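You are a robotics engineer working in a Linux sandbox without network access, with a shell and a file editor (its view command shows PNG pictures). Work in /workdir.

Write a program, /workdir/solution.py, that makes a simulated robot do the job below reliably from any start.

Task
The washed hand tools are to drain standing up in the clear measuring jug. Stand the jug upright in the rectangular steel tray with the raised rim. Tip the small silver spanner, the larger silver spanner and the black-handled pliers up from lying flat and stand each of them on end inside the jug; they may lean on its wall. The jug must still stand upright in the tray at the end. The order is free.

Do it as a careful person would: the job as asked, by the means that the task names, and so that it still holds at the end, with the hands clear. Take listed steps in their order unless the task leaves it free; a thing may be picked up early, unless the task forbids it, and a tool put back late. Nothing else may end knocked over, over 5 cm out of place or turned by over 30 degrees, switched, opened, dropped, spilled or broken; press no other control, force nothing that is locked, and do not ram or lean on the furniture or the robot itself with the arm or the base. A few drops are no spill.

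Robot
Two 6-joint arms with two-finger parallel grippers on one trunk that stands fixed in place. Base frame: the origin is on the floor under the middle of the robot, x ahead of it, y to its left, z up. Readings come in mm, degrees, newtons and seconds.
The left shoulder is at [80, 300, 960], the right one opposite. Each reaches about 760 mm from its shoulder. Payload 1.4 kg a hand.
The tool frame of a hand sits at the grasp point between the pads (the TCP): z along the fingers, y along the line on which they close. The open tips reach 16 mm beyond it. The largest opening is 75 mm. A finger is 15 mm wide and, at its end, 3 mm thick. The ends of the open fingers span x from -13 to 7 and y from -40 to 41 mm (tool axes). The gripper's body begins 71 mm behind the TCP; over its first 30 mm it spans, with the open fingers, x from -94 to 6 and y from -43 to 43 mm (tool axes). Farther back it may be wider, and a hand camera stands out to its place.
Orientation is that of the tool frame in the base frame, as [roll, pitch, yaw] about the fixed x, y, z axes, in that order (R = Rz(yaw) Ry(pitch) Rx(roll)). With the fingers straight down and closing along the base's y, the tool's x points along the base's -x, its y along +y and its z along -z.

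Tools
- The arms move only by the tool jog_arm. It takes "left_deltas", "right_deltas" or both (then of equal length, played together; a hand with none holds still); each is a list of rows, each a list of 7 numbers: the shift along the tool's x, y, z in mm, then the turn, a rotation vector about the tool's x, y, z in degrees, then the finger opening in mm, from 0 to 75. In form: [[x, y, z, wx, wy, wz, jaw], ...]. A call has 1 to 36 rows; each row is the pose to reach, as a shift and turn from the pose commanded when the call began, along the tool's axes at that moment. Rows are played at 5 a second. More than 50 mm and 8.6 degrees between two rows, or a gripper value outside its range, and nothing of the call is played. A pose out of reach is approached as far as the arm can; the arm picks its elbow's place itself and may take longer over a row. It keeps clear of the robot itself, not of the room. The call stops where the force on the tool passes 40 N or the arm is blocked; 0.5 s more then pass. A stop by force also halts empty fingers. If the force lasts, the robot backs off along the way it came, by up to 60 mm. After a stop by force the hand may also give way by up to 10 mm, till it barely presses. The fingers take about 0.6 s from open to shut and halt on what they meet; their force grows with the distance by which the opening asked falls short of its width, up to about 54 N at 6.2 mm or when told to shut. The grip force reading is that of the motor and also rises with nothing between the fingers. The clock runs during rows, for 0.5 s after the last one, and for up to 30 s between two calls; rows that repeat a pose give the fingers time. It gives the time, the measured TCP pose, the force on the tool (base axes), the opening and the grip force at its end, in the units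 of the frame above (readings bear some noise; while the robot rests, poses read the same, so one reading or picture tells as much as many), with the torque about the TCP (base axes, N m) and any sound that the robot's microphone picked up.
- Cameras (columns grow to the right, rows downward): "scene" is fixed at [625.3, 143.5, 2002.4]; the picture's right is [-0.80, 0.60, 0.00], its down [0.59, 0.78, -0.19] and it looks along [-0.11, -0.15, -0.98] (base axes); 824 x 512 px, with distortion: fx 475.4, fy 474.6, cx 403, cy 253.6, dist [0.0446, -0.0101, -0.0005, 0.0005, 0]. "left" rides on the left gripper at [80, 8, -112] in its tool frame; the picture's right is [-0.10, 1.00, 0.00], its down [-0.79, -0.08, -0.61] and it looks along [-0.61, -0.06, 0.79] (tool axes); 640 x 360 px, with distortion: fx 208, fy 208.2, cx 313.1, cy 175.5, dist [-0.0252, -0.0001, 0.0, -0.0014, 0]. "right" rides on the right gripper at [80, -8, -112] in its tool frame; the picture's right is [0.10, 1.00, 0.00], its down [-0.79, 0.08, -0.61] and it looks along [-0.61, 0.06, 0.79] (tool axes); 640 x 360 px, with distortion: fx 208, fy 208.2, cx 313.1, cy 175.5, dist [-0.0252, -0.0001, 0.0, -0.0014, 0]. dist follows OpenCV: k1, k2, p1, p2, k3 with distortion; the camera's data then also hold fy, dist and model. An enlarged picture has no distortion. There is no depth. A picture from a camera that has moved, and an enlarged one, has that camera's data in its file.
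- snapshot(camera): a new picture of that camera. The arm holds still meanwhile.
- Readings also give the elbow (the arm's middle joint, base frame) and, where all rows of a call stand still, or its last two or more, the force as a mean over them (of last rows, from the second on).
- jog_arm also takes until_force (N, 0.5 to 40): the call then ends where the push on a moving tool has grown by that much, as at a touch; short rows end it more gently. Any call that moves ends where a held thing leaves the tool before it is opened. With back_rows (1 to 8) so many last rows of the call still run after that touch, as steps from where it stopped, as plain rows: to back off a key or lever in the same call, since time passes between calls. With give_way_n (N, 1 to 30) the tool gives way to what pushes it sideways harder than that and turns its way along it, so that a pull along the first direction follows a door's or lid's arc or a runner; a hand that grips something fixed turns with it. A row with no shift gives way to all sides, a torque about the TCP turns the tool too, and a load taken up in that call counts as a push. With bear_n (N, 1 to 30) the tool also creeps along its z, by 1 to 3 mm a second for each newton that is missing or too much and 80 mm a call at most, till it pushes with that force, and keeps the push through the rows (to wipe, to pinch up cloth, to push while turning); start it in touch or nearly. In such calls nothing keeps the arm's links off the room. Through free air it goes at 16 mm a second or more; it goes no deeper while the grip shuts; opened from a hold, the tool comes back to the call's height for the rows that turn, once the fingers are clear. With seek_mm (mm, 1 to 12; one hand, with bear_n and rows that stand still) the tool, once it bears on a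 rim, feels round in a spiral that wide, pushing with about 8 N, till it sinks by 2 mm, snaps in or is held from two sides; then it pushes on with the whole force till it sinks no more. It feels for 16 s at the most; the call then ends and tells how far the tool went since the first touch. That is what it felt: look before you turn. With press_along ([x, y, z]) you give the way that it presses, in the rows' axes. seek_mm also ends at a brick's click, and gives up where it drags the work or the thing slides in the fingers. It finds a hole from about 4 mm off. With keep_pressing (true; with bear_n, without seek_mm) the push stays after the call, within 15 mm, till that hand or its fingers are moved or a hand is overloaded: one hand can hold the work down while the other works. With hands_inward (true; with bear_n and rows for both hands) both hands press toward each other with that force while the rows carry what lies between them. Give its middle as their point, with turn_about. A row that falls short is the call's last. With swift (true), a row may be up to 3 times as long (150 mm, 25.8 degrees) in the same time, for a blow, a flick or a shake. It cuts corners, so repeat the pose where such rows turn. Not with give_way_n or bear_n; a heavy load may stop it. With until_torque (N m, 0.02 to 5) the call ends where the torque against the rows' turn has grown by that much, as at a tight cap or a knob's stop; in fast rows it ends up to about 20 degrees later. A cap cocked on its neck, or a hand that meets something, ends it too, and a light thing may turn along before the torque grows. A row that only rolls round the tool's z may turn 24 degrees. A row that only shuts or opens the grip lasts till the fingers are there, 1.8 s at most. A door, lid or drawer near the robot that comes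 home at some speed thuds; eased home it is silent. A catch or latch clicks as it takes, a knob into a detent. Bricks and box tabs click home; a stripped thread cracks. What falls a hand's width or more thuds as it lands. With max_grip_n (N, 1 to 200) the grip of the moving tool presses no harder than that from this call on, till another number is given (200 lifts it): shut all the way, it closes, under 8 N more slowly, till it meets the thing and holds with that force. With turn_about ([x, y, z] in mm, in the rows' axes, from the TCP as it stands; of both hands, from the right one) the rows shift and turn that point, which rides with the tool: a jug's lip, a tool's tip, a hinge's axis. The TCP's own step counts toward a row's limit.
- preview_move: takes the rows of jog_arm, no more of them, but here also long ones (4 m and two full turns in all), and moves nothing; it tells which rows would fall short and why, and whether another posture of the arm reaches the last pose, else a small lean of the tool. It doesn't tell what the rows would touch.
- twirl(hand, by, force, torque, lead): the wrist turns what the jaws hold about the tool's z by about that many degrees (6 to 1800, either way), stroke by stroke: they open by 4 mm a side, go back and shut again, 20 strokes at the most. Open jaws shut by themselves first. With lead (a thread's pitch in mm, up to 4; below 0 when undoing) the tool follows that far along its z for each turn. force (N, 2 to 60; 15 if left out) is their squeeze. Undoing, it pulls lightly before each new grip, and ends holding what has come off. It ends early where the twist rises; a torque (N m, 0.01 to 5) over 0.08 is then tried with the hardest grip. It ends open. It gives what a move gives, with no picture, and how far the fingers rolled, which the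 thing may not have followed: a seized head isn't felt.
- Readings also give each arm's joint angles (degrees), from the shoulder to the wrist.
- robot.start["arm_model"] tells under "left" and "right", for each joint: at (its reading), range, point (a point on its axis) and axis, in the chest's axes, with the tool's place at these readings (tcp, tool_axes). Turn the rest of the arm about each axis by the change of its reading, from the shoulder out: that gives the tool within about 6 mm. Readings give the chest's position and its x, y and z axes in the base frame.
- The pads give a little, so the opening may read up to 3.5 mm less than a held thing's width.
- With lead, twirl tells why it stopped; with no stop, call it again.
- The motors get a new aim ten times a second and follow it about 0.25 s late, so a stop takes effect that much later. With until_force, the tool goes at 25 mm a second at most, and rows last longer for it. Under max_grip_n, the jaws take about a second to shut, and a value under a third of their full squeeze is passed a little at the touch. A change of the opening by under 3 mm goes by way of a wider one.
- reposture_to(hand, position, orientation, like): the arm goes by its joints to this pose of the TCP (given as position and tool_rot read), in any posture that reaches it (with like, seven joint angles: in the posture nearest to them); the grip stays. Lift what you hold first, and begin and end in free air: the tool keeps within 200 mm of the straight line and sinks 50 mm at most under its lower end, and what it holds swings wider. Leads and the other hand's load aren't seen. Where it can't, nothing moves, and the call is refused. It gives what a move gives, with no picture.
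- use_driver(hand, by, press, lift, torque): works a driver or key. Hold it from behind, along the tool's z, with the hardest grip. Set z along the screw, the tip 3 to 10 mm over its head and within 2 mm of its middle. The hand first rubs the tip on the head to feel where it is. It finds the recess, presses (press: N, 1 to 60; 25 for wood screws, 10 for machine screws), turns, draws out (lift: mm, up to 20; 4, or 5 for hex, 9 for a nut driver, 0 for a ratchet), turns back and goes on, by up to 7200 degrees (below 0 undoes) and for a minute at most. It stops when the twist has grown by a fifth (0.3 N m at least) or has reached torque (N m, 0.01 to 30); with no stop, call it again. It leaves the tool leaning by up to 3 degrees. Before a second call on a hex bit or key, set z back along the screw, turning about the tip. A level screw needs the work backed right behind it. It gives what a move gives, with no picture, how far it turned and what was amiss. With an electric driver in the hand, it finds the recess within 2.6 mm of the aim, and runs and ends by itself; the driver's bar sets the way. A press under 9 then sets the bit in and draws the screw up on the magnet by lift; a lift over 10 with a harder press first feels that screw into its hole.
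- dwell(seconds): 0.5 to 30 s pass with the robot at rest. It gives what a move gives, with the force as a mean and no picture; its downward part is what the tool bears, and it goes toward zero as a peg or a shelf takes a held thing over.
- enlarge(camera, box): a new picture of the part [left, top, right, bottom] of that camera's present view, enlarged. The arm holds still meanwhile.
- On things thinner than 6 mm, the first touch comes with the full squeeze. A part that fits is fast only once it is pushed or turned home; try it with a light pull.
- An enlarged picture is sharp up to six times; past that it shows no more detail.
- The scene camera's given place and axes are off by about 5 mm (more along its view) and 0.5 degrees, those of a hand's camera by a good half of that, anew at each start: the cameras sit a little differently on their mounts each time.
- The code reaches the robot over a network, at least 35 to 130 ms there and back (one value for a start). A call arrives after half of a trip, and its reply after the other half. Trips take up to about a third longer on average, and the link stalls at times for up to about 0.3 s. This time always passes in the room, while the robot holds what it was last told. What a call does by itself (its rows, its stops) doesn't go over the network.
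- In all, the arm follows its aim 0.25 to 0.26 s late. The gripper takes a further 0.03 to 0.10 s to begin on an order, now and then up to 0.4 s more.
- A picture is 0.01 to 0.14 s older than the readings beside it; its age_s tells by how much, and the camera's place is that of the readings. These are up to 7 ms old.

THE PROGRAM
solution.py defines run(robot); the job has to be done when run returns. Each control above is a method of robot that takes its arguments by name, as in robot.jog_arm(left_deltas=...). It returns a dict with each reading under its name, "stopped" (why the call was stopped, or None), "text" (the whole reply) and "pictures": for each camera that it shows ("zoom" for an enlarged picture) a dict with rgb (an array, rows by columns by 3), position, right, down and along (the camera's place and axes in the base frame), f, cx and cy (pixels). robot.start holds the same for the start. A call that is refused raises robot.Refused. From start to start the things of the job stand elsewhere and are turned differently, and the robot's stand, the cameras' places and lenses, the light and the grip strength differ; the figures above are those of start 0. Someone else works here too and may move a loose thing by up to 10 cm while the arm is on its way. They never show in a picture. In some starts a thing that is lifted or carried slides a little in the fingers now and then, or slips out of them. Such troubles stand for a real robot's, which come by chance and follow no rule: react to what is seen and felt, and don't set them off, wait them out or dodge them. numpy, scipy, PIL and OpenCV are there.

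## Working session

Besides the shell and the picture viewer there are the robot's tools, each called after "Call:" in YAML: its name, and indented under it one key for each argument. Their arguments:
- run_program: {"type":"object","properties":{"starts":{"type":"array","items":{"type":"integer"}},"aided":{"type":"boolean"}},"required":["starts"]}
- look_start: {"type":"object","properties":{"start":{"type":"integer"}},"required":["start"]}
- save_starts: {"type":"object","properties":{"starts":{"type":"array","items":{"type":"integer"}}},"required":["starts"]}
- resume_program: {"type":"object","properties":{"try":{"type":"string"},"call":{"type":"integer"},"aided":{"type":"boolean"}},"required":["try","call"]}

Start 0 reads:
clock: 0.0
left_position: [306.7, 302.1, 885.1]
left_tool_rot: [179.6, 0.3, -180.0]
left_force: [1.2, -0.7, 0.4]
left_moment: [0.0, -0.02, 0.03]
left_grip_width: 75.0
left_gripper_force: 0.0
left_joint angles: [-0.2, 7.8, 0.0, 118.3, 53.5, 90.4, -0.2]
left_elbow: [117.8, 303.1, 1224.4]
right_position: [306.1, -302.4, 884.5]
right_tool_rot: [-179.6, 0.2, -180.0]
right_force: [-0.3, -0.2, -0.7]
right_moment: [-0.01, -0.03, 0.02]
right_grip_width: 75.1
right_gripper_force: 0.0
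right_joint angles: [-0.2, 7.9, 0.0, 118.4, 53.5, 90.4, -0.3]
right_elbow: [116.5, -297.6, 1221.7]
chest position: [0.1, 0.1, 960.0]
chest axes: [[1.0, 0.0, 0.0], [0.0, 1.0, 0.0], [0.0, 0.0, 1.0]]
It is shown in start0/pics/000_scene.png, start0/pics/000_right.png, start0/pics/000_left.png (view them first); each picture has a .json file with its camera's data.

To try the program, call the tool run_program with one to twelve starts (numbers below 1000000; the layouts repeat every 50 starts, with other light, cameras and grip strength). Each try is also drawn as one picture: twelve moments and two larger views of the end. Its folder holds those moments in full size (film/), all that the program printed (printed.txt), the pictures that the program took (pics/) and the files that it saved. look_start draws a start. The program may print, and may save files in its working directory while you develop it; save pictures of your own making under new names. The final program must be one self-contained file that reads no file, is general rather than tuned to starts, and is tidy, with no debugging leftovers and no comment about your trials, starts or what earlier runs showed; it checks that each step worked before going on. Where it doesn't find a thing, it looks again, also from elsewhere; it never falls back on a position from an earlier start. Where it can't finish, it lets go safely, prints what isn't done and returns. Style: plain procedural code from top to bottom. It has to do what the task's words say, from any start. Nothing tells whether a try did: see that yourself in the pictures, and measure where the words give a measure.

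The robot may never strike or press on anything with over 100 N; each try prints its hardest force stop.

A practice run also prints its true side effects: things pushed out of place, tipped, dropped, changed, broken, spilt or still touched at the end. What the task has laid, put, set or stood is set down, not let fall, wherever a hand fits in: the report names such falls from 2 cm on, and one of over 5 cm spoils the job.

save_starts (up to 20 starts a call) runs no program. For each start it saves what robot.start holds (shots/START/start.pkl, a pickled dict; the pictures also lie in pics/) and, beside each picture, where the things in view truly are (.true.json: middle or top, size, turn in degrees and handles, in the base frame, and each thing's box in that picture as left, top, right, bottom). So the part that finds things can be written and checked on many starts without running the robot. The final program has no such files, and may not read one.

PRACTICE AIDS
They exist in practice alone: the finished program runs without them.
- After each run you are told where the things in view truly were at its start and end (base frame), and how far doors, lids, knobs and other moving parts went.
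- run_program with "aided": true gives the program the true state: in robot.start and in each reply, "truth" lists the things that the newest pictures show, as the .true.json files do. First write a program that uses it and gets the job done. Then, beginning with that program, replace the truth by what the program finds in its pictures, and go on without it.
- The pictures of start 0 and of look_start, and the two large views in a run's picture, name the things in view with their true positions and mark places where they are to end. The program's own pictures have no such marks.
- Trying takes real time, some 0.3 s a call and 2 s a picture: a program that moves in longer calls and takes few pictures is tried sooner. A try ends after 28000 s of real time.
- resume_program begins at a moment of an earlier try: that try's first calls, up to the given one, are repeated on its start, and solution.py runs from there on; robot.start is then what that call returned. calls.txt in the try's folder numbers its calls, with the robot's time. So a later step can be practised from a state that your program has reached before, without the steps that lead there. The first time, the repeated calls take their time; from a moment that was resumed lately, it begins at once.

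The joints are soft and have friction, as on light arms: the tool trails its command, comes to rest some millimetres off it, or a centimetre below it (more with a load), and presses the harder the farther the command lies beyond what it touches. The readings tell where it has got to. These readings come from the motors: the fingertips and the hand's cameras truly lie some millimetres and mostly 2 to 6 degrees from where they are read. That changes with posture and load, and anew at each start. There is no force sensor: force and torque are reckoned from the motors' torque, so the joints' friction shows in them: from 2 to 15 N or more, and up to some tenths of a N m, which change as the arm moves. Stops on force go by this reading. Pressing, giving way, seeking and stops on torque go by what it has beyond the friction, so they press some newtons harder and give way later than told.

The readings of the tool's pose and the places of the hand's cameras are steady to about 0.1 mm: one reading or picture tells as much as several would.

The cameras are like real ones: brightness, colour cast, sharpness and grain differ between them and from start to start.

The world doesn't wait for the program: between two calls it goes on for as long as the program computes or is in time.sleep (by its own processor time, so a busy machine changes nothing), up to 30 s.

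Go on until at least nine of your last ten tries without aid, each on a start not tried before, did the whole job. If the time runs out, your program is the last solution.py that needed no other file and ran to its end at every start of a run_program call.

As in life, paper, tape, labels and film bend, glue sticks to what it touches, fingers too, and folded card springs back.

```bash
cd /workdir; ls -laR . | head -50; cat start0/pics/*.json; nproc; python3 -c "import cv2, scipy, numpy; print(cv2.__version__, scipy.__version__, numpy.__version__)"
```

```text
.:
total 16
drwxr-xr-x  4 agent agent 4096 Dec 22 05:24 .
drwxr-xr-x 22 root  root  4096 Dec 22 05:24 ..
drwxr-xr-x  2 agent agent 4096 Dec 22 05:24 pics
drwxr-xr-x  3 agent agent 4096 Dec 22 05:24 start0

./pics:
total 8
drwxr-xr-x 2 agent agent 4096 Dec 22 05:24 .
drwxr-xr-x 4 agent agent 4096 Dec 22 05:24 ..

./start0:
total 12
drwxr-xr-x 3 agent agent 4096 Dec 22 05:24 .
drwxr-xr-x 4 agent agent 4096 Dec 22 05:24 ..
drwxr-xr-x 2 agent agent 4096 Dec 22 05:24 pics

./start0/pics:
total 1132
drwxr-xr-x 2 agent agent   4096 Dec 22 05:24 .
drwxr-xr-x 3 agent agent   4096 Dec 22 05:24 ..
-rw-r--r-- 1 agent agent    272 Jan  1  1970 000_left.json
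-rw-r--r-- 1 agent agent 262323 Jan  1  1970 000_left.png
-rw-r--r-- 1 agent agent    272 Jan  1  1970 000_right.json
-rw-r--r-- 1 agent agent 279459 Jan  1  1970 000_right.png
-rw-r--r-- 1 agent agent    275 Jan  1  1970 000_scene.json
-rw-r--r-- 1 agent agent 589326 Jan  1  1970 000_scene.png
{"position": [226.3, 309.1, 995.2], "right": [0.0982, 0.9952, 0.0073], "down": [0.783, -0.0817, 0.6165], "along": [0.6141, -0.0549, -0.7873], "f": 208.0, "cx": 313.1, "cy": 175.5, "fy": 208.2, "dist": [-0.0252, -0.0001, 0.0, -0.0014, 0], "model": "radial", "age_s": 0.046}{"position": [226.0, -309.9, 995.6], "right": [-0.0979, 0.9951, -0.0079], "down": [0.7844, 0.082, 0.6147], "along": [0.6124, 0.054, -0.7887], "f": 208.0, "cx": 313.1, "cy": 175.5, "fy": 208.2, "dist": [-0.0252, -0.0001, 0.0, -0.0014, 0], "model": "radial", "age_s": 0.046}{"position": [625.3, 143.5, 2002.4], "right": [-0.7986, 0.6019, 0.0], "down": [0.5914, 0.7847, -0.1858], "along": [-0.1119, -0.1484, -0.9826], "f": 475.4, "cx": 403.0, "cy": 253.6, "fy": 474.6, "dist": [0.0446, -0.0101, -0.0005, 0.0005, 0], "model": "radial", "age_s": 0.026}2
4.12.0 1.16.1 2.3.5
```

View /workdir/start0/pics/000_scene.png

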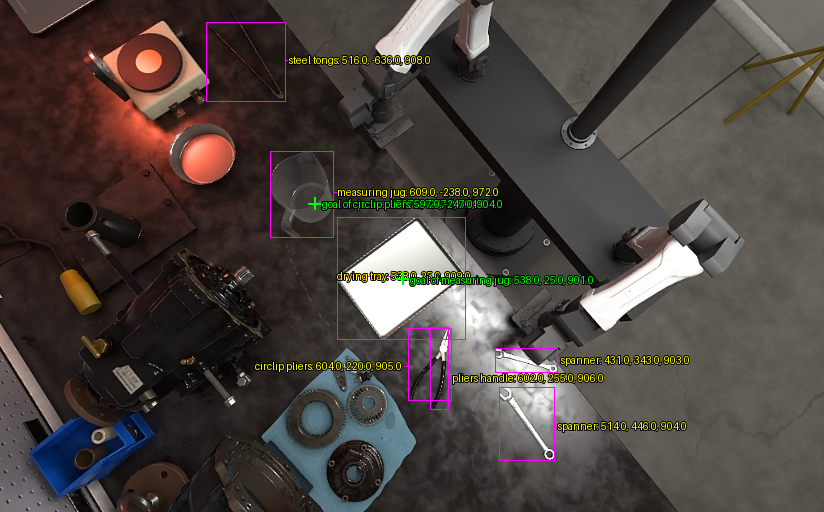

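View /workdir/start0/pics/000_right.png

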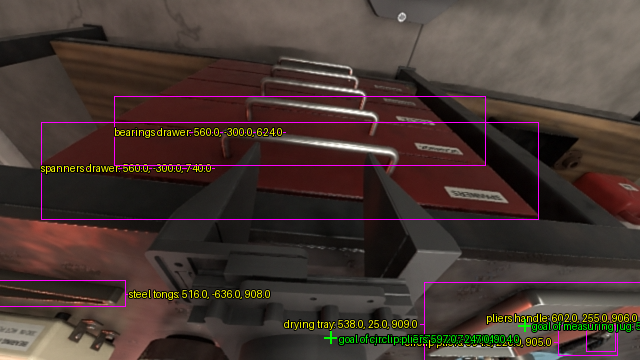

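View /workdir/start0/pics/000_left.png

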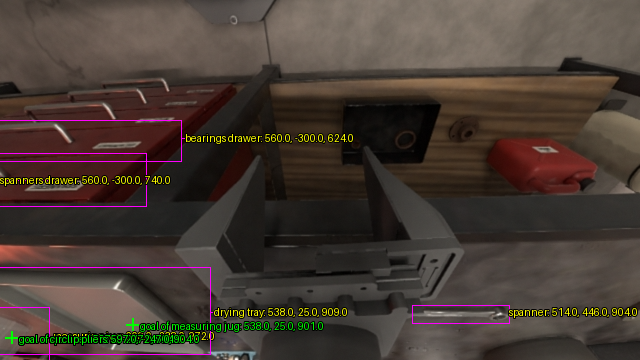

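Call:
save_starts:
  starts: [0,1,2,3,4,5,6,7,8,9,10,11,12,13,14,15,16,17,18,19]

```text
shots/0: start.pkl, pics/000_scene.true.json, pics/000_right.true.json, pics/000_left.true.json
shots/1: start.pkl, pics/000_scene.true.json, pics/000_right.true.json, pics/000_left.true.json
shots/2: start.pkl, pics/000_scene.true.json, pics/000_right.true.json, pics/000_left.true.json
shots/3: start.pkl, pics/000_scene.true.json, pics/000_right.true.json, pics/000_left.true.json
shots/4: start.pkl, pics/000_scene.true.json, pics/000_right.true.json, pics/000_left.true.json
shots/5: start.pkl, pics/000_scene.true.json, pics/000_right.true.json, pics/000_left.true.json
shots/6: start.pkl, pics/000_scene.true.json, pics/000_right.true.json, pics/000_left.true.json
shots/7: start.pkl, pics/000_scene.true.json, pics/000_right.true.json, pics/000_left.true.json
shots/8: start.pkl, pics/000_scene.true.json, pics/000_right.true.json, pics/000_left.true.json
shots/9: start.pkl, pics/000_scene.true.json, pics/000_right.true.json, pics/000_left.true.json
shots/10: start.pkl, pics/000_scene.true.json, pics/000_right.true.json, pics/000_left.true.json
shots/11: start.pkl, pics/000_scene.true.json, pics/000_right.true.json, pics/000_left.true.json
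shots/12: start.pkl, pics/000_scene.true.json, pics/000_right.true.json, pics/000_left.true.json
shots/13: start.pkl, pics/000_scene.true.json, pics/000_right.true.json, pics/000_left.true.json
shots/14: start.pkl, pics/000_scene.true.json, pics/000_right.true.json, pics/000_left.true.json
shots/15: start.pkl, pics/000_scene.true.json, pics/000_right.true.json, pics/000_left.true.json
shots/16: start.pkl, pics/000_scene.true.json, pics/000_right.true.json, pics/000_left.true.json
shots/17: start.pkl, pics/000_scene.true.json, pics/000_right.true.json, pics/000_left.true.json
shots/18: start.pkl, pics/000_scene.true.json, pics/000_right.true.json, pics/000_left.true.json
shots/19: start.pkl, pics/000_scene.true.json, pics/000_right.true.json, pics/000_left.true.json
```

Call:
look_start:
  start: 1

```text
clock: 0.0
left_position: [306.7, 301.4, 884.3]
left_tool_rot: [180.0, 0.3, 179.9]
left_force: [0.2, 0.4, 0.6]
left_moment: [-0.03, -0.01, -0.02]
left_grip_width: 74.9
left_gripper_force: 0.2
left_joint angles: [-0.3, 7.9, 0.0, 118.3, 53.4, 90.0, -0.3]
left_elbow: [116.2, 299.2, 1224.3]
right_position: [284.1, -436.1, 884.2]
right_tool_rot: [-179.6, -0.4, 179.7]
right_force: [0.9, -0.1, 0.3]
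right_moment: [-0.02, 0.0, -0.01]
right_grip_width: 75.3
right_gripper_force: 0.1
right_joint angles: [-26.7, 10.5, 0.0, 115.5, 54.2, 90.5, -26.4]
right_elbow: [122.6, -329.7, 1220.9]
chest position: [-0.0, 0.0, 960.1]
chest axes: [[1.0, 0.0, 0.0], [0.0, 1.0, 0.0], [0.0, 0.0, 1.0]]
pictures: runs/002_start1/pics/000_scene.png, runs/002_start1/pics/000_right.png, runs/002_start1/pics/000_left.png
```

```bash
cd /workdir; ls shots/0 shots/0/pics; cat shots/0/pics/000_scene.true.json; echo; python3 -c "
import pickle
d=pickle.load(open('shots/0/start.pkl','rb'))
for k,v in d.items():
    if k=='pictures':
        for c,p in v.items(): print(c,{a:(b if a!='rgb' else b.shape) for a,b in p.items()})
    else: print(k,':',v)
"
```

```text
shots/0:
pics
start.pkl

shots/0/pics:
000_left.json
000_left.png
000_left.true.json
000_right.json
000_right.png
000_right.true.json
000_scene.json
000_scene.png
000_scene.true.json
{"time_s": 0.0, "things": [{"name": "measuring jug", "centre": [609.0, -238.0, 972.0], "size": [173.0, 120.0, 145.0], "yaw": 36.0, "tilt": 0, "foot_top_z": [900.0, 1045.0], "handles": [[674.0, -191.0, 980.0]], "box": [270, 151, 333, 237]}, {"name": "drying tray", "top": [538.0, 25.0, 901.0], "size": [220.0, 160.0], "yaw": -180.0}, {"name": "spanner", "centre": [431.0, 343.0, 903.0], "size": [141.0, 23.0, 7.0], "yaw": -52.0, "tilt": 1, "foot_top_z": [899.0, 908.0], "handles": [[431.0, 342.0, 903.0]], "box": [495, 348, 557, 372]}, {"name": "oil jug", "top": [597.0, -247.0, 904.0], "size": [72.0, 72.0], "yaw": 36.0}, {"name": "spanner", "centre": [514.0, 446.0, 904.0], "size": [174.0, 30.0, 9.0], "yaw": -92.0, "tilt": 1, "foot_top_z": [898.0, 909.0], "handles": [[513.0, 445.0, 904.0]], "box": [499, 387, 554, 460]}, {"name": "circlip pliers", "centre": [604.0, 220.0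, 905.0], "size": [180.0, 54.0, 14.0], "yaw": -144.0, "tilt": 0, "foot_top_z": [898.0, 912.0], "box": [408, 328, 451, 400]}, {"name": "spanners drawer", "centre": [560.0, -300.0, 740.0], "handles": [[358.0, -300.0, 765.0]], "moves": "slides", "axis": [-1.0, 0.0, 0.0], "now": 0.0, "shut_open": [0.0, 400.0]}, {"name": "pliers handle", "centre": [602.0, 255.0, 906.0], "moves": "turns", "axis": [0.0, 0.0, -1.0], "pivot": [560.0, 212.0, 905.0], "now": -0.0, "shut_open": [0.0, 14.0], "box": [430, 327, 448, 409]}, {"name": "drying tray", "centre": [538.0, 25.0, 909.0], "size": [240.0, 180.0, 18.0], "yaw": -180.0, "tilt": 0, "foot_top_z": [900.0, 918.0], "box": [337, 217, 465, 339]}, {"name": "bearings drawer", "centre": [560.0, -300.0, 624.0], "handles": [[358.0, -300.0, 649.0]], "moves": "slides", "axis": [-1.0, 0.0, 0.0], "now": 0.0, "shut_open": [0.0, 400.0]}, {"name": "steel tongs", "centre": [516.0, -636.0, 908.0], "size": [274.0, 44.0, 16.0], "yaw": -90.0, "tilt": 0, "foot_top_z": [900.0, 916.0], "handles": [[500.0, -602.0, 908.0]], "box": [206, 22, 285, 101]}]}
stopped : None
text : clock: 0.0
left_position: [306.7, 302.1, 885.1]
left_tool_rot: [179.6, 0.3, -180.0]
left_force: [1.2, -0.7, 0.4]
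left_moment: [0.0, -0.02, 0.03]
left_grip_width: 75.0
left_gripper_force: 0.0
left_joint angles: [-0.2, 7.8, 0.0, 118.3, 53.5, 90.4, -0.2]
left_elbow: [117.8, 303.1, 1224.4]
right_position: [306.1, -302.4, 884.5]
right_tool_rot: [-179.6, 0.2, -180.0]
right_force: [-0.3, -0.2, -0.7]
right_moment: [-0.01, -0.03, 0.02]
right_grip_width: 75.1
right_gripper_force: 0.0
right_joint angles: [-0.2, 7.9, 0.0, 118.4, 53.5, 90.4, -0.3]
right_elbow: [116.5, -297.6, 1221.7]
chest position: [0.1, 0.1, 960.0]
chest axes: [[1.0, 0.0, 0.0], [0.0, 1.0, 0.0], [0.0, 0.0, 1.0]]
clock : 0.0
left_position : [306.7, 302.1, 885.1]
left_tool_rot : [179.6, 0.3, -180.0]
left_force : [1.2, -0.7, 0.4]
left_moment : [0.0, -0.02, 0.03]
left_grip_width : 75.0
left_gripper_force : 0.0
left_joint angles : [-0.2, 7.8, 0.0, 118.3, 53.5, 90.4, -0.2]
left_elbow : [117.8, 303.1, 1224.4]
right_position : [306.1, -302.4, 884.5]
right_tool_rot : [-179.6, 0.2, -180.0]
right_force : [-0.3, -0.2, -0.7]
right_moment : [-0.01, -0.03, 0.02]
right_grip_width : 75.1
right_gripper_force : 0.0
right_joint angles : [-0.2, 7.9, 0.0, 118.4, 53.5, 90.4, -0.3]
right_elbow : [116.5, -297.6, 1221.7]
chest position : [0.1, 0.1, 960.0]
chest axes : [[1.0, 0.0, 0.0], [0.0, 1.0, 0.0], [0.0, 0.0, 1.0]]
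scene {'position': array([ 625.3,  143.5, 2002.4]), 'right': array([-0.7986,  0.6019,  0.    ]), 'down': array([ 0.5914,  0.7847, -0.1858]), 'along': array([-0.1119, -0.1484, -0.9826]), 'f': 475.4, 'cx': 403.0, 'cy': 253.6, 'fy': 474.6, 'dist': array([ 0.0446, -0.0101, -0.0005,  0.0005,  0.    ]), 'model': 'radial', 'age_s': 0.026, 'rgb': (512, 824, 3)}
right {'position': array([ 226. , -309.9,  995.6]), 'right': array([-0.0979,  0.9951, -0.0079]), 'down': array([0.7844, 0.082 , 0.6147]), 'along': array([ 0.6124,  0.054 , -0.7887]), 'f': 208.0, 'cx': 313.1, 'cy': 175.5, 'fy': 208.2, 'dist': array([-0.0252, -0.0001,  0.    , -0.0014,  0.    ]), 'model': 'radial', 'age_s': 0.046, 'rgb': (360, 640, 3)}
left {'position': array([226.3, 309.1, 995.2]), 'right': array([0.0982, 0.9952, 0.0073]), 'down': array([ 0.783 , -0.0817,  0.6165]), 'along': array([ 0.6141, -0.0549, -0.7873]), 'f': 208.0, 'cx': 313.1, 'cy': 175.5, 'fy': 208.2, 'dist': array([-0.0252, -0.0001,  0.    , -0.0014,  0.    ]), 'model': 'radial', 'age_s': 0.046, 'rgb': (360, 640, 3)}
arm_model : {'left': {'at': [-0.22, 7.84, 0.0, 118.28, 53.55, 90.37, -0.24], 'range': [[-148.0, 173.0], [-88.0, 118.0], [0.0, 0.0], [2.0, 175.0], [-88.0, 88.0], [2.0, 178.0], [-118.0, 118.0]], 'point': [[60.0, 300.0, -40.9], [80.0, 300.1, 0.0], [80.0, 300.1, 0.0], [116.0, 300.2, 261.5], [349.3, 301.1, 165.6], [389.2, 301.2, 91.8], [349.9, 301.3, 56.3]], 'axis': [[0.0, 0.0, -1.0], [-0.0038, 1.0, 0.0], [0.0, 0.0, 0.0], [-0.0038, 1.0, 0.0], [-0.0038, 1.0, 0.0], [1.0, 0.0038, 0.0058], [-0.0057, -0.0065, 1.0]], 'slides': [False, False, False, False, False, False, False], 'tcp': [306.7, 302.2, -75.0], 'tool_axes': [[-1.0, 0.0005, -0.0057], [0.0004, 1.0, 0.0065], [0.0057, 0.0065, -1.0]]}, 'right': {'at': [-0.21, 7.88, 0.0, 118.38, 53.54, 90.43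, -0.25], 'range': [[-148.0, 173.0], [-88.0, 118.0], [0.0, 0.0], [2.0, 175.0], [-88.0, 88.0], [2.0, 178.0], [-118.0, 118.0]], 'point': [[60.0, -300.0, -40.9], [80.0, -300.0, 0.0], [80.0, -300.0, 0.0], [116.2, -300.2, 261.5], [349.2, -301.0, 165.0], [389.0, -301.2, 91.1], [349.6, -301.3, 55.7]], 'axis': [[0.0, 0.0, 1.0], [0.0037, 1.0, 0.0], [0.0, 0.0, 0.0], [0.0037, 1.0, 0.0], [0.0037, 1.0, 0.0], [-1.0, 0.0037, -0.0035], [0.0035, -0.0076, -1.0]], 'slides': [False, False, False, False, False, False, False], 'tcp': [306.1, -302.4, -75.5], 'tool_axes': [[-1.0, -0.0007, -0.0035], [-0.0007, 1.0, -0.0076], [0.0035, -0.0076, -1.0]]}}
```

View /workdir/runs/002_start1/pics/000_scene.png

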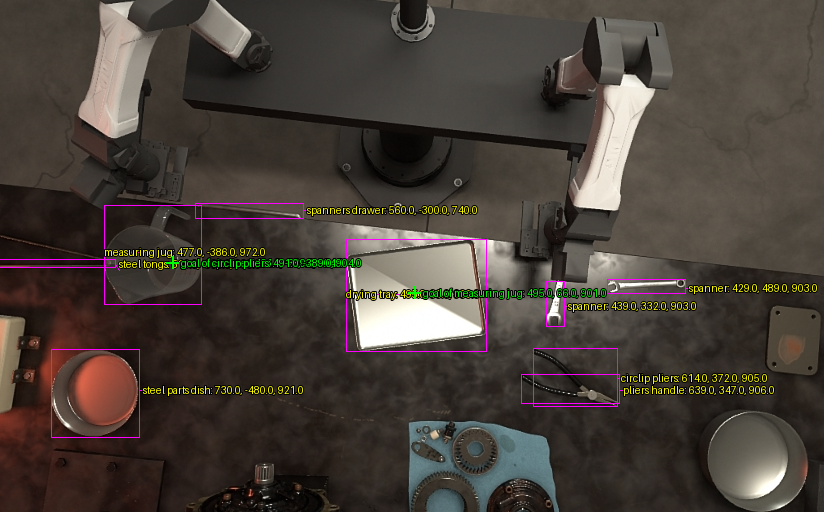

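```bash
cd /workdir; cat > summ.py <<'E'
import json,pickle,sys,numpy as np
for s in map(int,sys.argv[1:]):
    t=json.load(open(f'shots/{s}/pics/000_scene.true.json'))['things']
    d=pickle.load(open(f'shots/{s}/start.pkl','rb'))
    p=d['pictures']['scene']
    o=[]
    for x in t:
        if x['name'] in('measuring jug','spanner','circlip pliers','drying tray') and 'centre' in x:
            o.append(f"{x['name'][:3]}{[int(v) for v in x['centre']]}{[int(v) for v in x['size']]}{int(x['yaw'])}".replace(' ',''))
    print(s,' '.join(sorted(o)),'| cam',p['position'].round().astype(int).tolist(),int(p['f']),p['rgb'].shape[:2],'L',[int(v) for v in d['left_position']],'R',[int(v) for v in d['right_position']],int(d['chest position'][2]))
E
python3 summ.py $(seq 0 19)
python3 - <<'E'
import cv2,numpy as np
for g in range(2):
    ims=[cv2.resize(cv2.imread(f'/workdir/shots/{s}/pics/000_scene.png'),(660,410)) for s in range(2+g*9,11+g*9)]
    cv2.imwrite(f'/workdir/pics/m{g}.png',np.vstack([np.hstack(ims[i*3:i*3+3]) for i in range(3)]))
E
```

```text
0 cir[604,220,905][180,54,14]-144 dry[538,25,909][240,180,18]-180 mea[609,-238,972][173,120,145]36 spa[431,343,903][141,23,7]-52 spa[514,446,904][174,30,9]-92 | cam [625, 144, 2002] 475 (512, 824) L [306, 302, 885] R [306, -302, 884] 960
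1 cir[614,372,905][180,54,14]77 dry[495,66,909][240,180,18]104 mea[477,-386,972][173,120,145]167 spa[429,489,903][141,23,7]-80 spa[439,332,903][174,30,9]-5 | cam [493, 44, 2047] 609 (512, 824) L [306, 301, 884] R [284, -436, 884] 960
2 cir[631,347,905][180,54,14]71 dry[536,-76,909][240,180,18]-130 mea[477,-470,972][173,120,145]-61 spa[439,290,903][141,23,7]-41 spa[530,250,904][174,30,9]-90 | cam [516, -292, 2029] 369 (512, 824) L [306, 301, 884] R [319, -540, 886] 960
3 cir[724,162,905][180,54,14]84 mea[546,-357,972][173,120,145]-99 spa[512,139,903][141,23,7]-125 spa[594,333,904][174,30,9]-82 | cam [295, -118, 2032] 671 (512, 824) L [393, 303, 885] R [318, -545, 886] 959
4 cir[626,245,905][180,54,14]67 dry[540,-13,909][240,180,18]-4 mea[539,-471,972][173,120,145]-23 spa[449,369,903][141,23,7]-95 spa[524,206,904][174,30,9]81 | cam [727, -75, 2008] 625 (512, 824) L [306, 301, 885] R [320, -545, 888] 959
5 cir[572,312,905][180,54,14]101 dry[437,-6,909][240,180,18]-4 mea[531,-292,972][173,120,145]148 spa[382,266,903][141,23,7]-22 spa[490,261,904][174,30,9]83 | cam [701, -209, 1931] 463 (512, 824) L [305, 300, 1033] R [237, -460, 1033] 960
6 cir[582,475,905][180,54,14]62 dry[458,30,909][240,180,18]59 mea[548,-274,972][173,120,145]-45 spa[432,326,904][174,30,9]82 spa[528,293,903][141,23,7]94 | cam [539, 189, 2057] 404 (512, 824) L [306, 298, 1032] R [238, -461, 1033] 960
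7 cir[616,329,905][180,54,14]103 dry[527,67,909][240,180,18]138 mea[513,-264,972][173,120,145]86 spa[423,445,903][141,23,7]-53 spa[524,435,904][174,30,9]-91 | cam [692, 107, 1941] 667 (512, 824) L [307, 300, 884] R [305, -299, 884] 960
8 cir[700,250,905][180,54,14]-90 dry[573,-16,909][240,180,18]116 mea[707,-371,972][173,120,145]145 spa[510,298,903][141,23,7]-70 spa[620,290,904][174,30,9]-77 | cam [348, -250, 1974] 647 (512, 824) L [396, 297, 885] R [398, -298, 884] 959
9 cir[704,311,905][180,54,14]-85 dry[652,22,909][240,180,18]110 mea[543,-331,972][173,120,145]-68 spa[573,326,903][141,23,7]91 spa[630,350,904][174,30,9]-90 | cam [773, -60, 1944] 668 (512, 824) L [398, 299, 885] R [303, -301, 884] 960
10 cir[721,395,905][180,54,14]100 dry[625,28,909][240,180,18]-153 mea[544,-266,972][173,120,145]68 spa[535,327,903][141,23,7]-68 spa[650,377,904][174,30,9]-90 | cam [510, 427, 1914] 434 (512, 824) L [397, 299, 886] R [307, -302, 884] 960
11 cir[624,274,905][180,54,14]-70 dry[478,0,909][240,180,18]69 mea[465,-368,972][173,120,145]-48 spa[483,345,903][141,23,7]87 spa[536,284,904][174,30,9]92 | cam [572, -150, 1985] 420 (512, 824) L [306, 300, 885] R [273, -454, 885] 960
12 cir[616,485,905][180,54,14]-90 dry[560,101,909][240,180,18]-101 mea[520,-276,972][173,120,145]-21 spa[421,448,903][141,23,7]142 spa[602,322,904][174,30,9]23 | cam [115, 327, 1952] 522 (512, 824) L [303, 299, 889] R [295, -377, 884] 960
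13 cir[634,324,905][180,54,14]59 dry[508,61,909][240,180,18]-44 mea[572,-261,972][173,120,145]80 spa[430,292,903][141,23,7]-171 spa[448,423,904][174,30,9]118 | cam [792, 20, 1917] 658 (512, 824) L [307, 300, 885] R [307, -299, 884] 960
14 cir[606,307,905][180,54,14]96 dry[471,28,909][240,180,18]-11 mea[497,-353,972][173,120,145]-34 spa[430,352,903][141,23,7]-160 spa[537,257,904][174,30,9]-87 | cam [712, 112, 1929] 529 (512, 824) L [306, 300, 884] R [273, -450, 884] 960
15 cir[600,350,905][180,54,14]-90 dry[493,4,909][240,180,18]-138 mea[460,-371,972][173,120,145]137 spa[442,462,903][141,23,7]86 spa[463,234,904][174,30,9]12 | cam [442, -42, 2031] 463 (512, 824) L [308, 302, 885] R [283, -446, 879] 959
16 cir[561,455,905][180,54,14]-95 dry[480,45,909][240,180,18]-153 mea[559,-272,972][173,120,145]176 spa[384,437,903][141,23,7]84 spa[470,373,904][174,30,9]-84 | cam [389, 347, 2017] 418 (512, 824) L [303, 302, 1032] R [236, -462, 1034] 959
17 cir[600,250,905][180,54,14]-90 dry[535,-64,909][240,180,18]123 mea[603,-394,972][173,120,145]174 spa[435,221,903][141,23,7]66 spa[518,302,904][174,30,9]-92 | cam [411, -159, 1998] 462 (512, 824) L [304, 299, 886] R [305, -298, 884] 960
18 cir[620,380,905][180,54,14]97 dry[494,28,909][240,180,18]160 mea[526,-238,972][173,120,145]58 spa[406,431,903][141,23,7]-69 spa[537,328,904][174,30,9]-87 | cam [310, 322, 1944] 457 (512, 824) L [306, 300, 885] R [307, -300, 884] 960
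19 cir[726,241,905][180,54,14]78 dry[587,-60,909][240,180,18]-31 mea[591,-380,972][173,120,145]-30 spa[498,332,903][141,23,7]79 spa[597,254,904][174,30,9]54 | cam [824, -63, 1932] 673 (512, 824) L [393, 300, 889] R [306, -298, 884] 960
```

View /workdir/pics/m0.png

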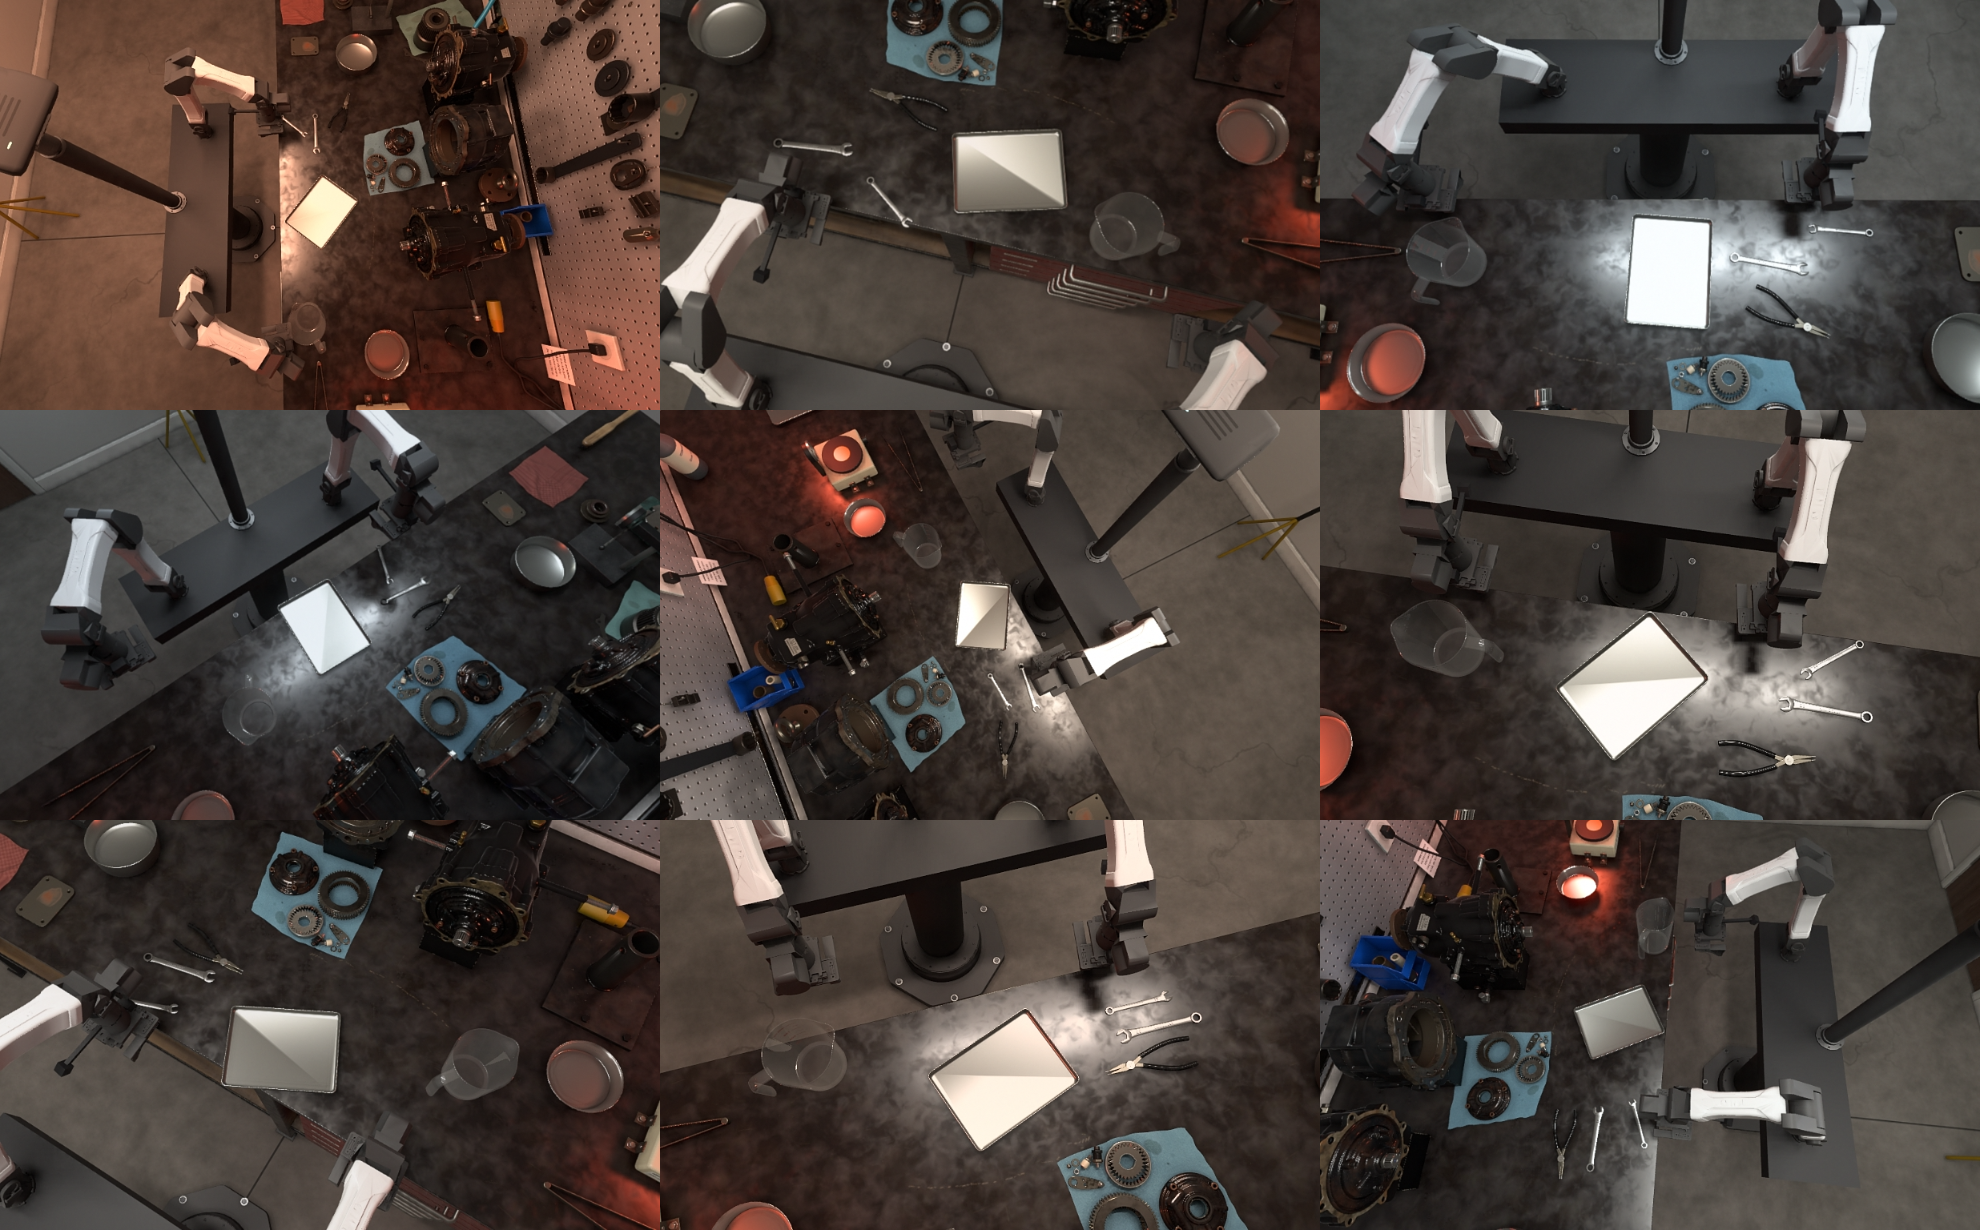

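View /workdir/pics/m1.png

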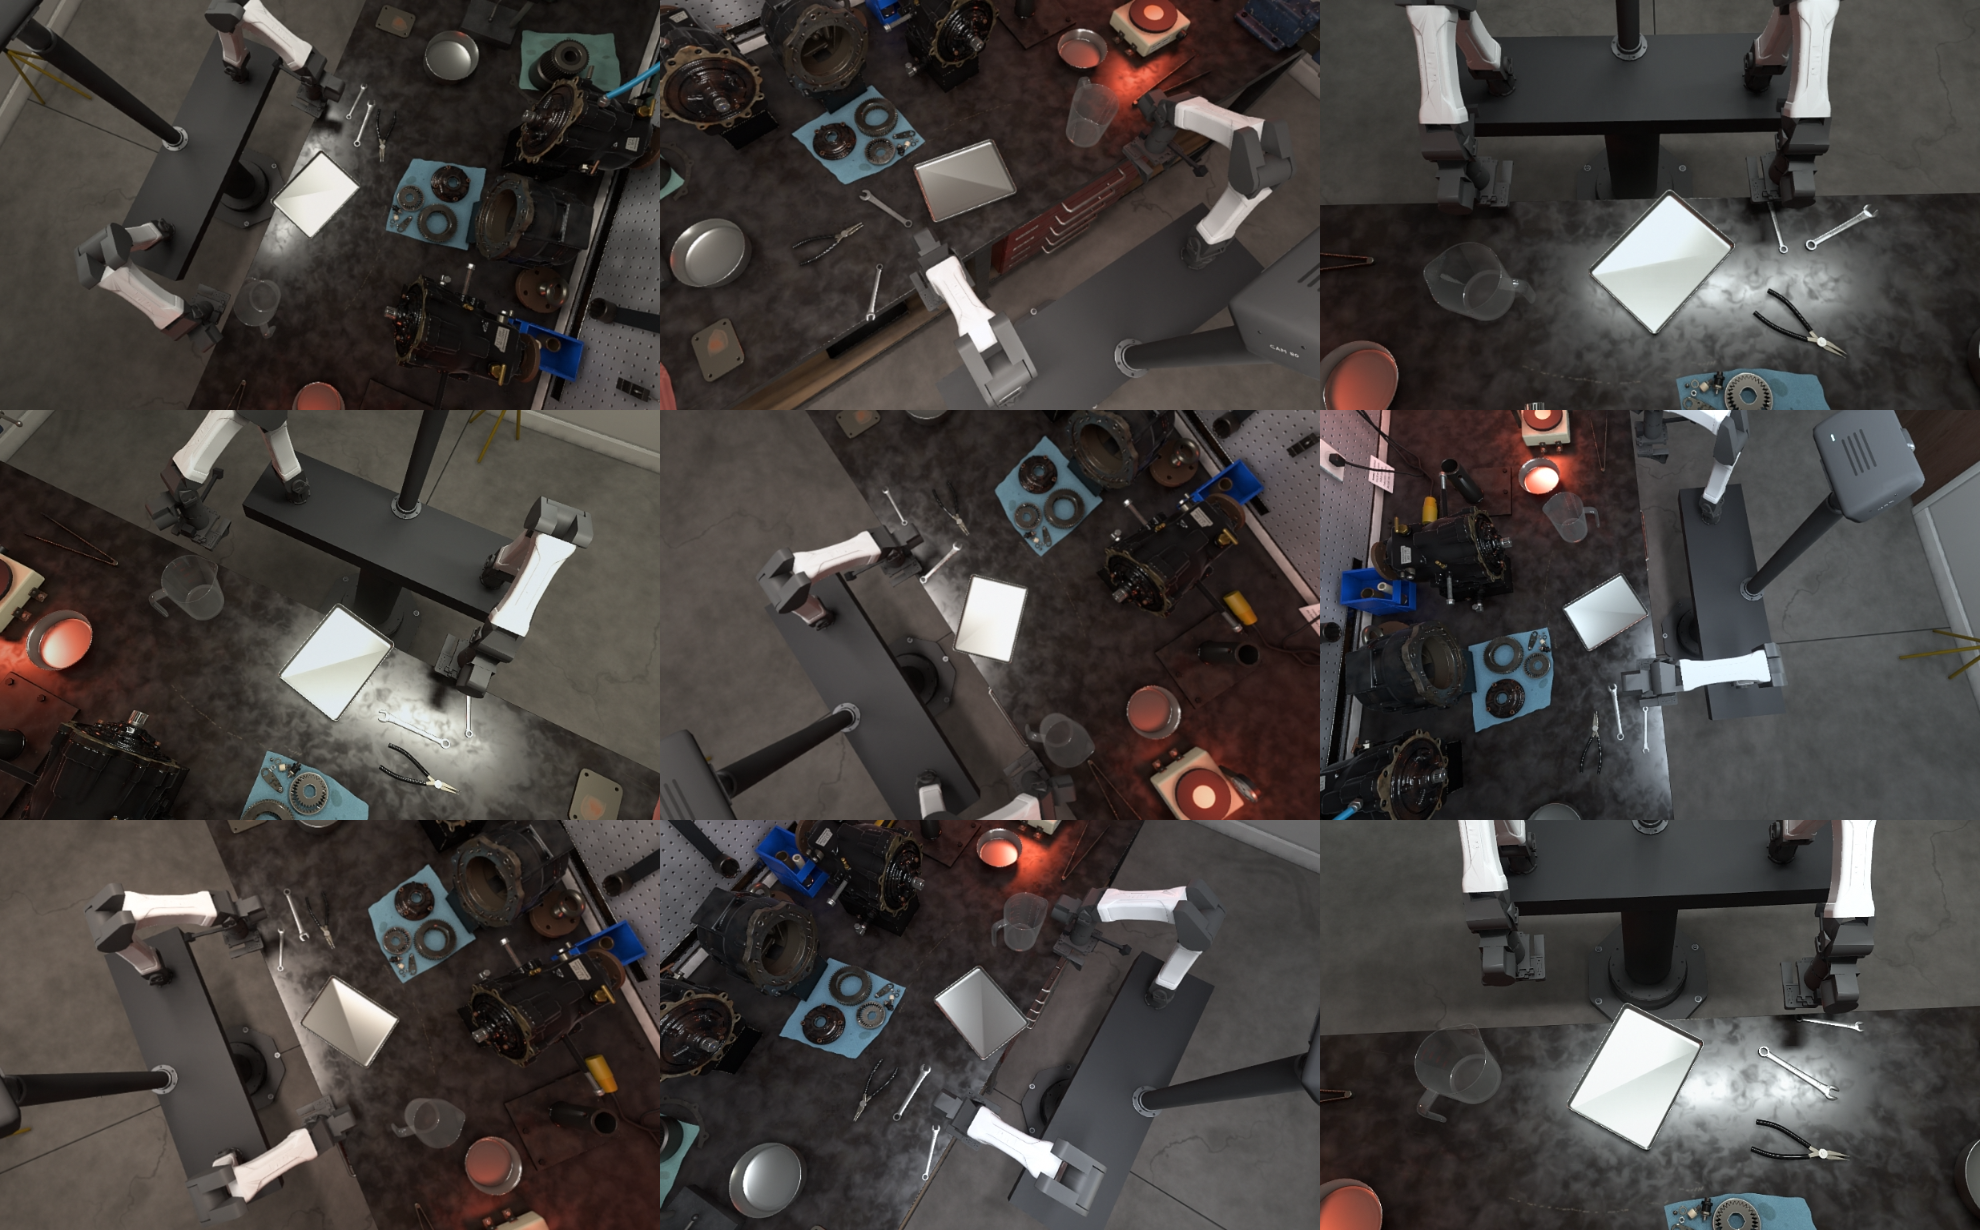

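```bash
cd /workdir; cat > kin.py <<'E'
import numpy as np
from scipy.spatial.transform import Rotation as Rot
SIDE={'left':1.0,'right':-1.0}
def rpy_to_R(r): return Rot.from_euler('xyz',r,degrees=True).as_matrix()
def R_to_rpy(R): return Rot.from_matrix(R).as_euler('xyz',degrees=True)
def rv(v): return Rot.from_rotvec(v,degrees=True).as_matrix()
def Rz(a): return rv([0,0,a])
def Ry(a): return rv([0,a,0])
def Rx(a): return rv([a,0,0])
def fk(hand,q):
    s=SIDE[hand]
    R=Rz(-s*q[0]); p=np.array([60,300*s,960.])+R@[20,0,0]
    R=R@Ry(q[1]); p=p+R@[0,0,264]; e=p
    R=R@Ry(q[3]); p=p+R@[-60,0,245]; w=p
    R=R@Ry(q[4]); p=p+R@[0,0,73.8]
    R=R@Rx(-s*(q[5]-90))@Rz(-s*q[6])
    return p+R@[44,0,166.6],R,e,w
def ik(hand,p,R):
    s=SIDE[hand]
    c=p-R@[44,0,166.6]-[60,300*s,960]
    az=np.degrees(np.arctan2(c[1],c[0]))
    M=Rz(-az)@R
    pitch=np.degrees(np.arctan2(M[0,2],M[2,2]))%360
    b=np.degrees(np.arcsin(-M[1,2])); roll=np.degrees(np.arctan2(M[1,0],M[1,1]))
    r=np.hypot(c[0],c[1])-20-73.8*np.sin(np.radians(pitch)); h=c[2]-73.8*np.cos(np.radians(pitch))
    d=np.hypot(r,h); l1,l2=264,np.hypot(245,60)
    if d>l1+l2: return None
    bend=np.degrees(np.arccos((d*d-l1*l1-l2*l2)/(2*l1*l2)))
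    q2=np.degrees(np.arctan2(r,h))-np.degrees(np.arccos((d*d+l1*l1-l2*l2)/(2*l1*d)))
    q4=bend+np.degrees(np.arctan2(60,245))
    return np.array([-s*az,q2,0,q4,pitch-q2-q4,90-s*b,-s*roll])
E
python3 - <<'E'
import pickle,numpy as np,sys
sys.path.insert(0,'/workdir')
from kin import *
np.set_printoptions(precision=1,suppress=True)
for s in [0,1,2,3,5,12]:
    d=pickle.load(open(f'/workdir/shots/{s}/start.pkl','rb'))
    for h in SIDE:
        q=d[h+'_joint angles']; p,R,e,w=fk(h,q)
        Rm=rpy_to_R(d[h+'_tool_rot'])
        print(s,h,p-d[h+'_position'],Rot.from_matrix(R@Rm.T).as_rotvec(degrees=True),ik(h,np.array(d[h+'_position']),Rm)-q)
E
cat > solution.py <<'E'
import numpy as np, pickle, time, sys, os
from scipy.spatial.transform import Rotation as Rot
def run(robot):
    print(os.getcwd(), sys.version, [m for m in dir(robot) if not m.startswith('_')])
    t=time.time()
    up=[[0,0,-40*i,0,0,0,75] for i in range(1,6)]
    r=robot.jog_arm(left_deltas=up,right_deltas=up)
    print(r['text'], list(r), list(r['pictures']), time.time()-t)
    r=robot.preview_move(left_deltas=[[-400,0,0,0,0,0,75]])
    print(r['text'], list(r))
    r=robot.reposture_to(hand='left',position=[200,560,1100],orientation=[180,0,-120])
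    print(r['text'], time.time()-t)
    r=robot.reposture_to(hand='right',position=[200,-560,1100],orientation=[180,0,120])
    print(r['text'], time.time()-t)
    r=robot.snapshot(camera='scene'); print(r['text'], time.time()-t)
    out={'scene':r['pictures']['scene']}
    for x in robot.start['truth']:
        if x['name'] in('measuring jug','spanner','circlip pliers','drying tray') and 'box' in x:
            b=x['box']; c=[(b[0]+b[2])/2,(b[1]+b[3])/2]; w=max(b[2]-b[0],b[3]-b[1])/2+12
            r=robot.enlarge(camera='scene',box=[int(c[0]-w),int(c[1]-w),int(c[0]+w),int(c[1]+w)])
            z=r['pictures']['zoom']
            print(x['name'],w,{k:(v if k!='rgb' else v.shape) for k,v in z.items()}, time.time()-t)
            out[x['name']+str(x['size'][0])]=z
    print(r['text'])
    pickle.dump(out,open('zooms.pkl','wb'))
E
```

```text
0 left [ 0.1  0.1 -0.1] [ 0.  -0.1  0. ] [ 0.   0.1  0.  -0.1  0.1 -0.   0. ]
0 right [-0.   0.1 -0.2] [-0.   0.   0.1] [-0.  -0.   0.  -0.   0.1 -0.   0.1]
1 left [0.4 0.1 0.2] [ 0.  -0.1  0.1] [ 0.   0.   0.   0.   0.  -0.  -0.1]
1 right [-0.1 -0.1 -0.2] [ 0.  0. -0.] [ 0. -0.  0. -0.  0.  0.  0.]
2 left [-0.3 -0.1 -0.3] [0.  0.1 0. ] [-0.  -0.1  0.  -0.  -0.  -0.  -0. ]
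2 right [-0.5  0.  -0. ] [ 0.  0. -0.] [ 0.   0.1  0.  -0.1  0.   0.   0. ]
3 left [-0.1 -0.1 -0.1] [-0.  0.  0.] [-0.  0.  0. -0.  0.  0. -0.]
3 right [-0.2  0.2 -0.2] [0. 0. 0.] [ 0.   0.   0.  -0.1  0.   0.   0. ]
5 left [ 0.4  0.  -0.1] [ 0.  -0.   0.1] [ 0.  -0.1  0.   0.1  0.  -0.  -0.1]
5 right [ 0.1  0.4 -0.3] [ 0.1 -0.  -0. ] [-0.   0.   0.  -0.1  0.   0.1 -0. ]
12 left [-0.1  0.2 -0.1] [-0.   0.1  0. ] [ 0.  -0.1  0.   0.1 -0.1  0.   0. ]
12 right [-0.4  0.2 -0.2] [0.1 0.1 0. ] [-0.   0.   0.  -0.1 -0.   0.  -0. ]
```

Call:
run_program:
  starts: [7]
  aided: true

```text
start 7: the program crashed; ended at 1 s after 3 calls; force stops 0; side effects: none; picture: runs/003_start7/film.png
truly, at the start (base frame, mm): measuring jug middle [513.0, -264.0, 972.0], turned 86.0 degrees; drying tray top [527.0, 67.0, 901.0], turned 138.0 degrees; spanner middle [423.0, 445.0, 903.0], turned -53.0 degrees; oil jug top [512.0, -279.0, 904.0], turned 86.0 degrees; spanner middle [524.0, 435.0, 904.0], turned -91.0 degrees; circlip pliers middle [616.0, 329.0, 905.0], turned 103.0 degrees; spanners drawer middle [560.0, -300.0, 740.0], slid to 0.0 (shut 0.0, open 400.0); drying tray middle [527.0, 67.0, 909.0], turned 138.0 degrees; pliers handle middle [649.0, 317.0, 906.0], turned to -0.0 degrees (shut 0.0, open 14.0); bearings drawer middle [560.0, -300.0, 624.0], slid to 0.0 (shut 0.0, open 400.0); steel tongs middle [516.0, -636.0, 908.0], turned -90.0 degrees
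truly, at the end (base frame, mm): measuring jug middle [513.0, -264.0, 972.0], turned 86.0 degrees; drying tray top [527.0, 67.0, 901.0], turned 138.0 degrees; spanner middle [423.0, 445.0, 903.0], turned -53.0 degrees; oil jug top [512.0, -279.0, 904.0], turned 86.0 degrees; spanner middle [524.0, 435.0, 904.0], turned -91.0 degrees; circlip pliers middle [616.0, 329.0, 905.0], turned 103.0 degrees; drying tray middle [527.0, 67.0, 909.0], turned 138.0 degrees; pliers handle middle [649.0, 317.0, 906.0], turned to -0.0 degrees (shut 0.0, open 14.0); spanners drawer middle [560.0, -300.0, 740.0], slid to 0.0 (shut 0.0, open 400.0); steel tongs middle [516.0, -636.0, 908.0], turned -90.0 degrees
truly, parts that move: spanners drawer slides from 0 (shut) to 400 (open) mm: 0 at the start, 0 to 0 on the way, 0 at the end; pliers handle turns from 0 (shut) to 14 (open) degrees: -0 at the start, -0 to -0 on the way, -0 at the end; bearings drawer slides from 0 (shut) to 400 (open) mm: 0 at the start, 0 to 0 on the way, 0 at the end
8, -179.9]
left_force: [-3.8, -0.2, -3.3]
left_moment: [-0.03, -0.06, 0.03]
left_grip_width: 74.8
left_gripper_force: 0.1
left_joint angles: [-0.6, 4.2, 0.0, 87.4, 87.6, 89.6, -0.6]
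left_elbow: [97.8, 300.5, 1223.4]
left hand out of reach, approached as far as the arm can: row 4 (row 4: joint 4 at its end (1 is at the shoulder); short by 9.0 mm and 0.0 degrees)
right_position: [304.3, -299.8, 1033.1]
right_tool_rot: [179.6, 0.2, -179.9]
right_force: [-4.0, 0.6, -3.2]
right_moment: [0.01, -0.06, -0.03]
right_grip_width: 75.0
right_gripper_force: 0.1
right_joint angles: [-0.2, 4.4, 0.0, 87.8, 87.6, 89.6, -0.3]
right_elbow: [96.6, -300.4, 1220.0]
right hand out of reach, approached as far as the arm can: row 4 (row 4: joint 4 at its end (1 is at the shoulder); short by 11.0 mm and 0.0 degrees)
left joints allow a turn about the tool's z of: [120.0, -120.0]
right joints allow a turn about the tool's z of: [120.0, -120.0]
chest position: [-0.0, -0.1, 960.0]
chest axes: [[1.0, 0.0, 0.0], [0.0, 1.0, 0.0], [0.0, 0.0, 1.0]] ['stopped', 'text', 'clock', 'left_position', 'left_tool_rot', 'left_force', 'left_moment', 'left_grip_width', 'left_gripper_force', 'left_joint angles', 'left_elbow', 'left hand out of reach, approached as far as the arm can', 'right_position', 'right_tool_rot', 'right_force', 'right_moment', 'right_grip_width', 'right_gripper_force', 'right_joint angles', 'right_elbow', 'right hand out of reach, approached as far as the arm can', "left joints allow a turn about the tool's z of", "right joints allow a turn about the tool's z of", 'chest position', 'chest axes', 'truth', 'pictures'] [] 1.0096049308776855
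left hand would fall short: row 1 (row 1: joint 4 at its end (1 is at the shoulder); short by 380.0 mm and 0.0 degrees; no clear posture reaches the last pose from here) ['stopped', 'text', 'left hand would fall short', 'truth', 'pictures']
Traceback (most recent call last):
  File "solution.py", line 11, in run
    r=robot.reposture_to(hand='left',position=[200,560,1100],orientation=[180,0,-120])
Refused: it found no way there; nothing moved
```

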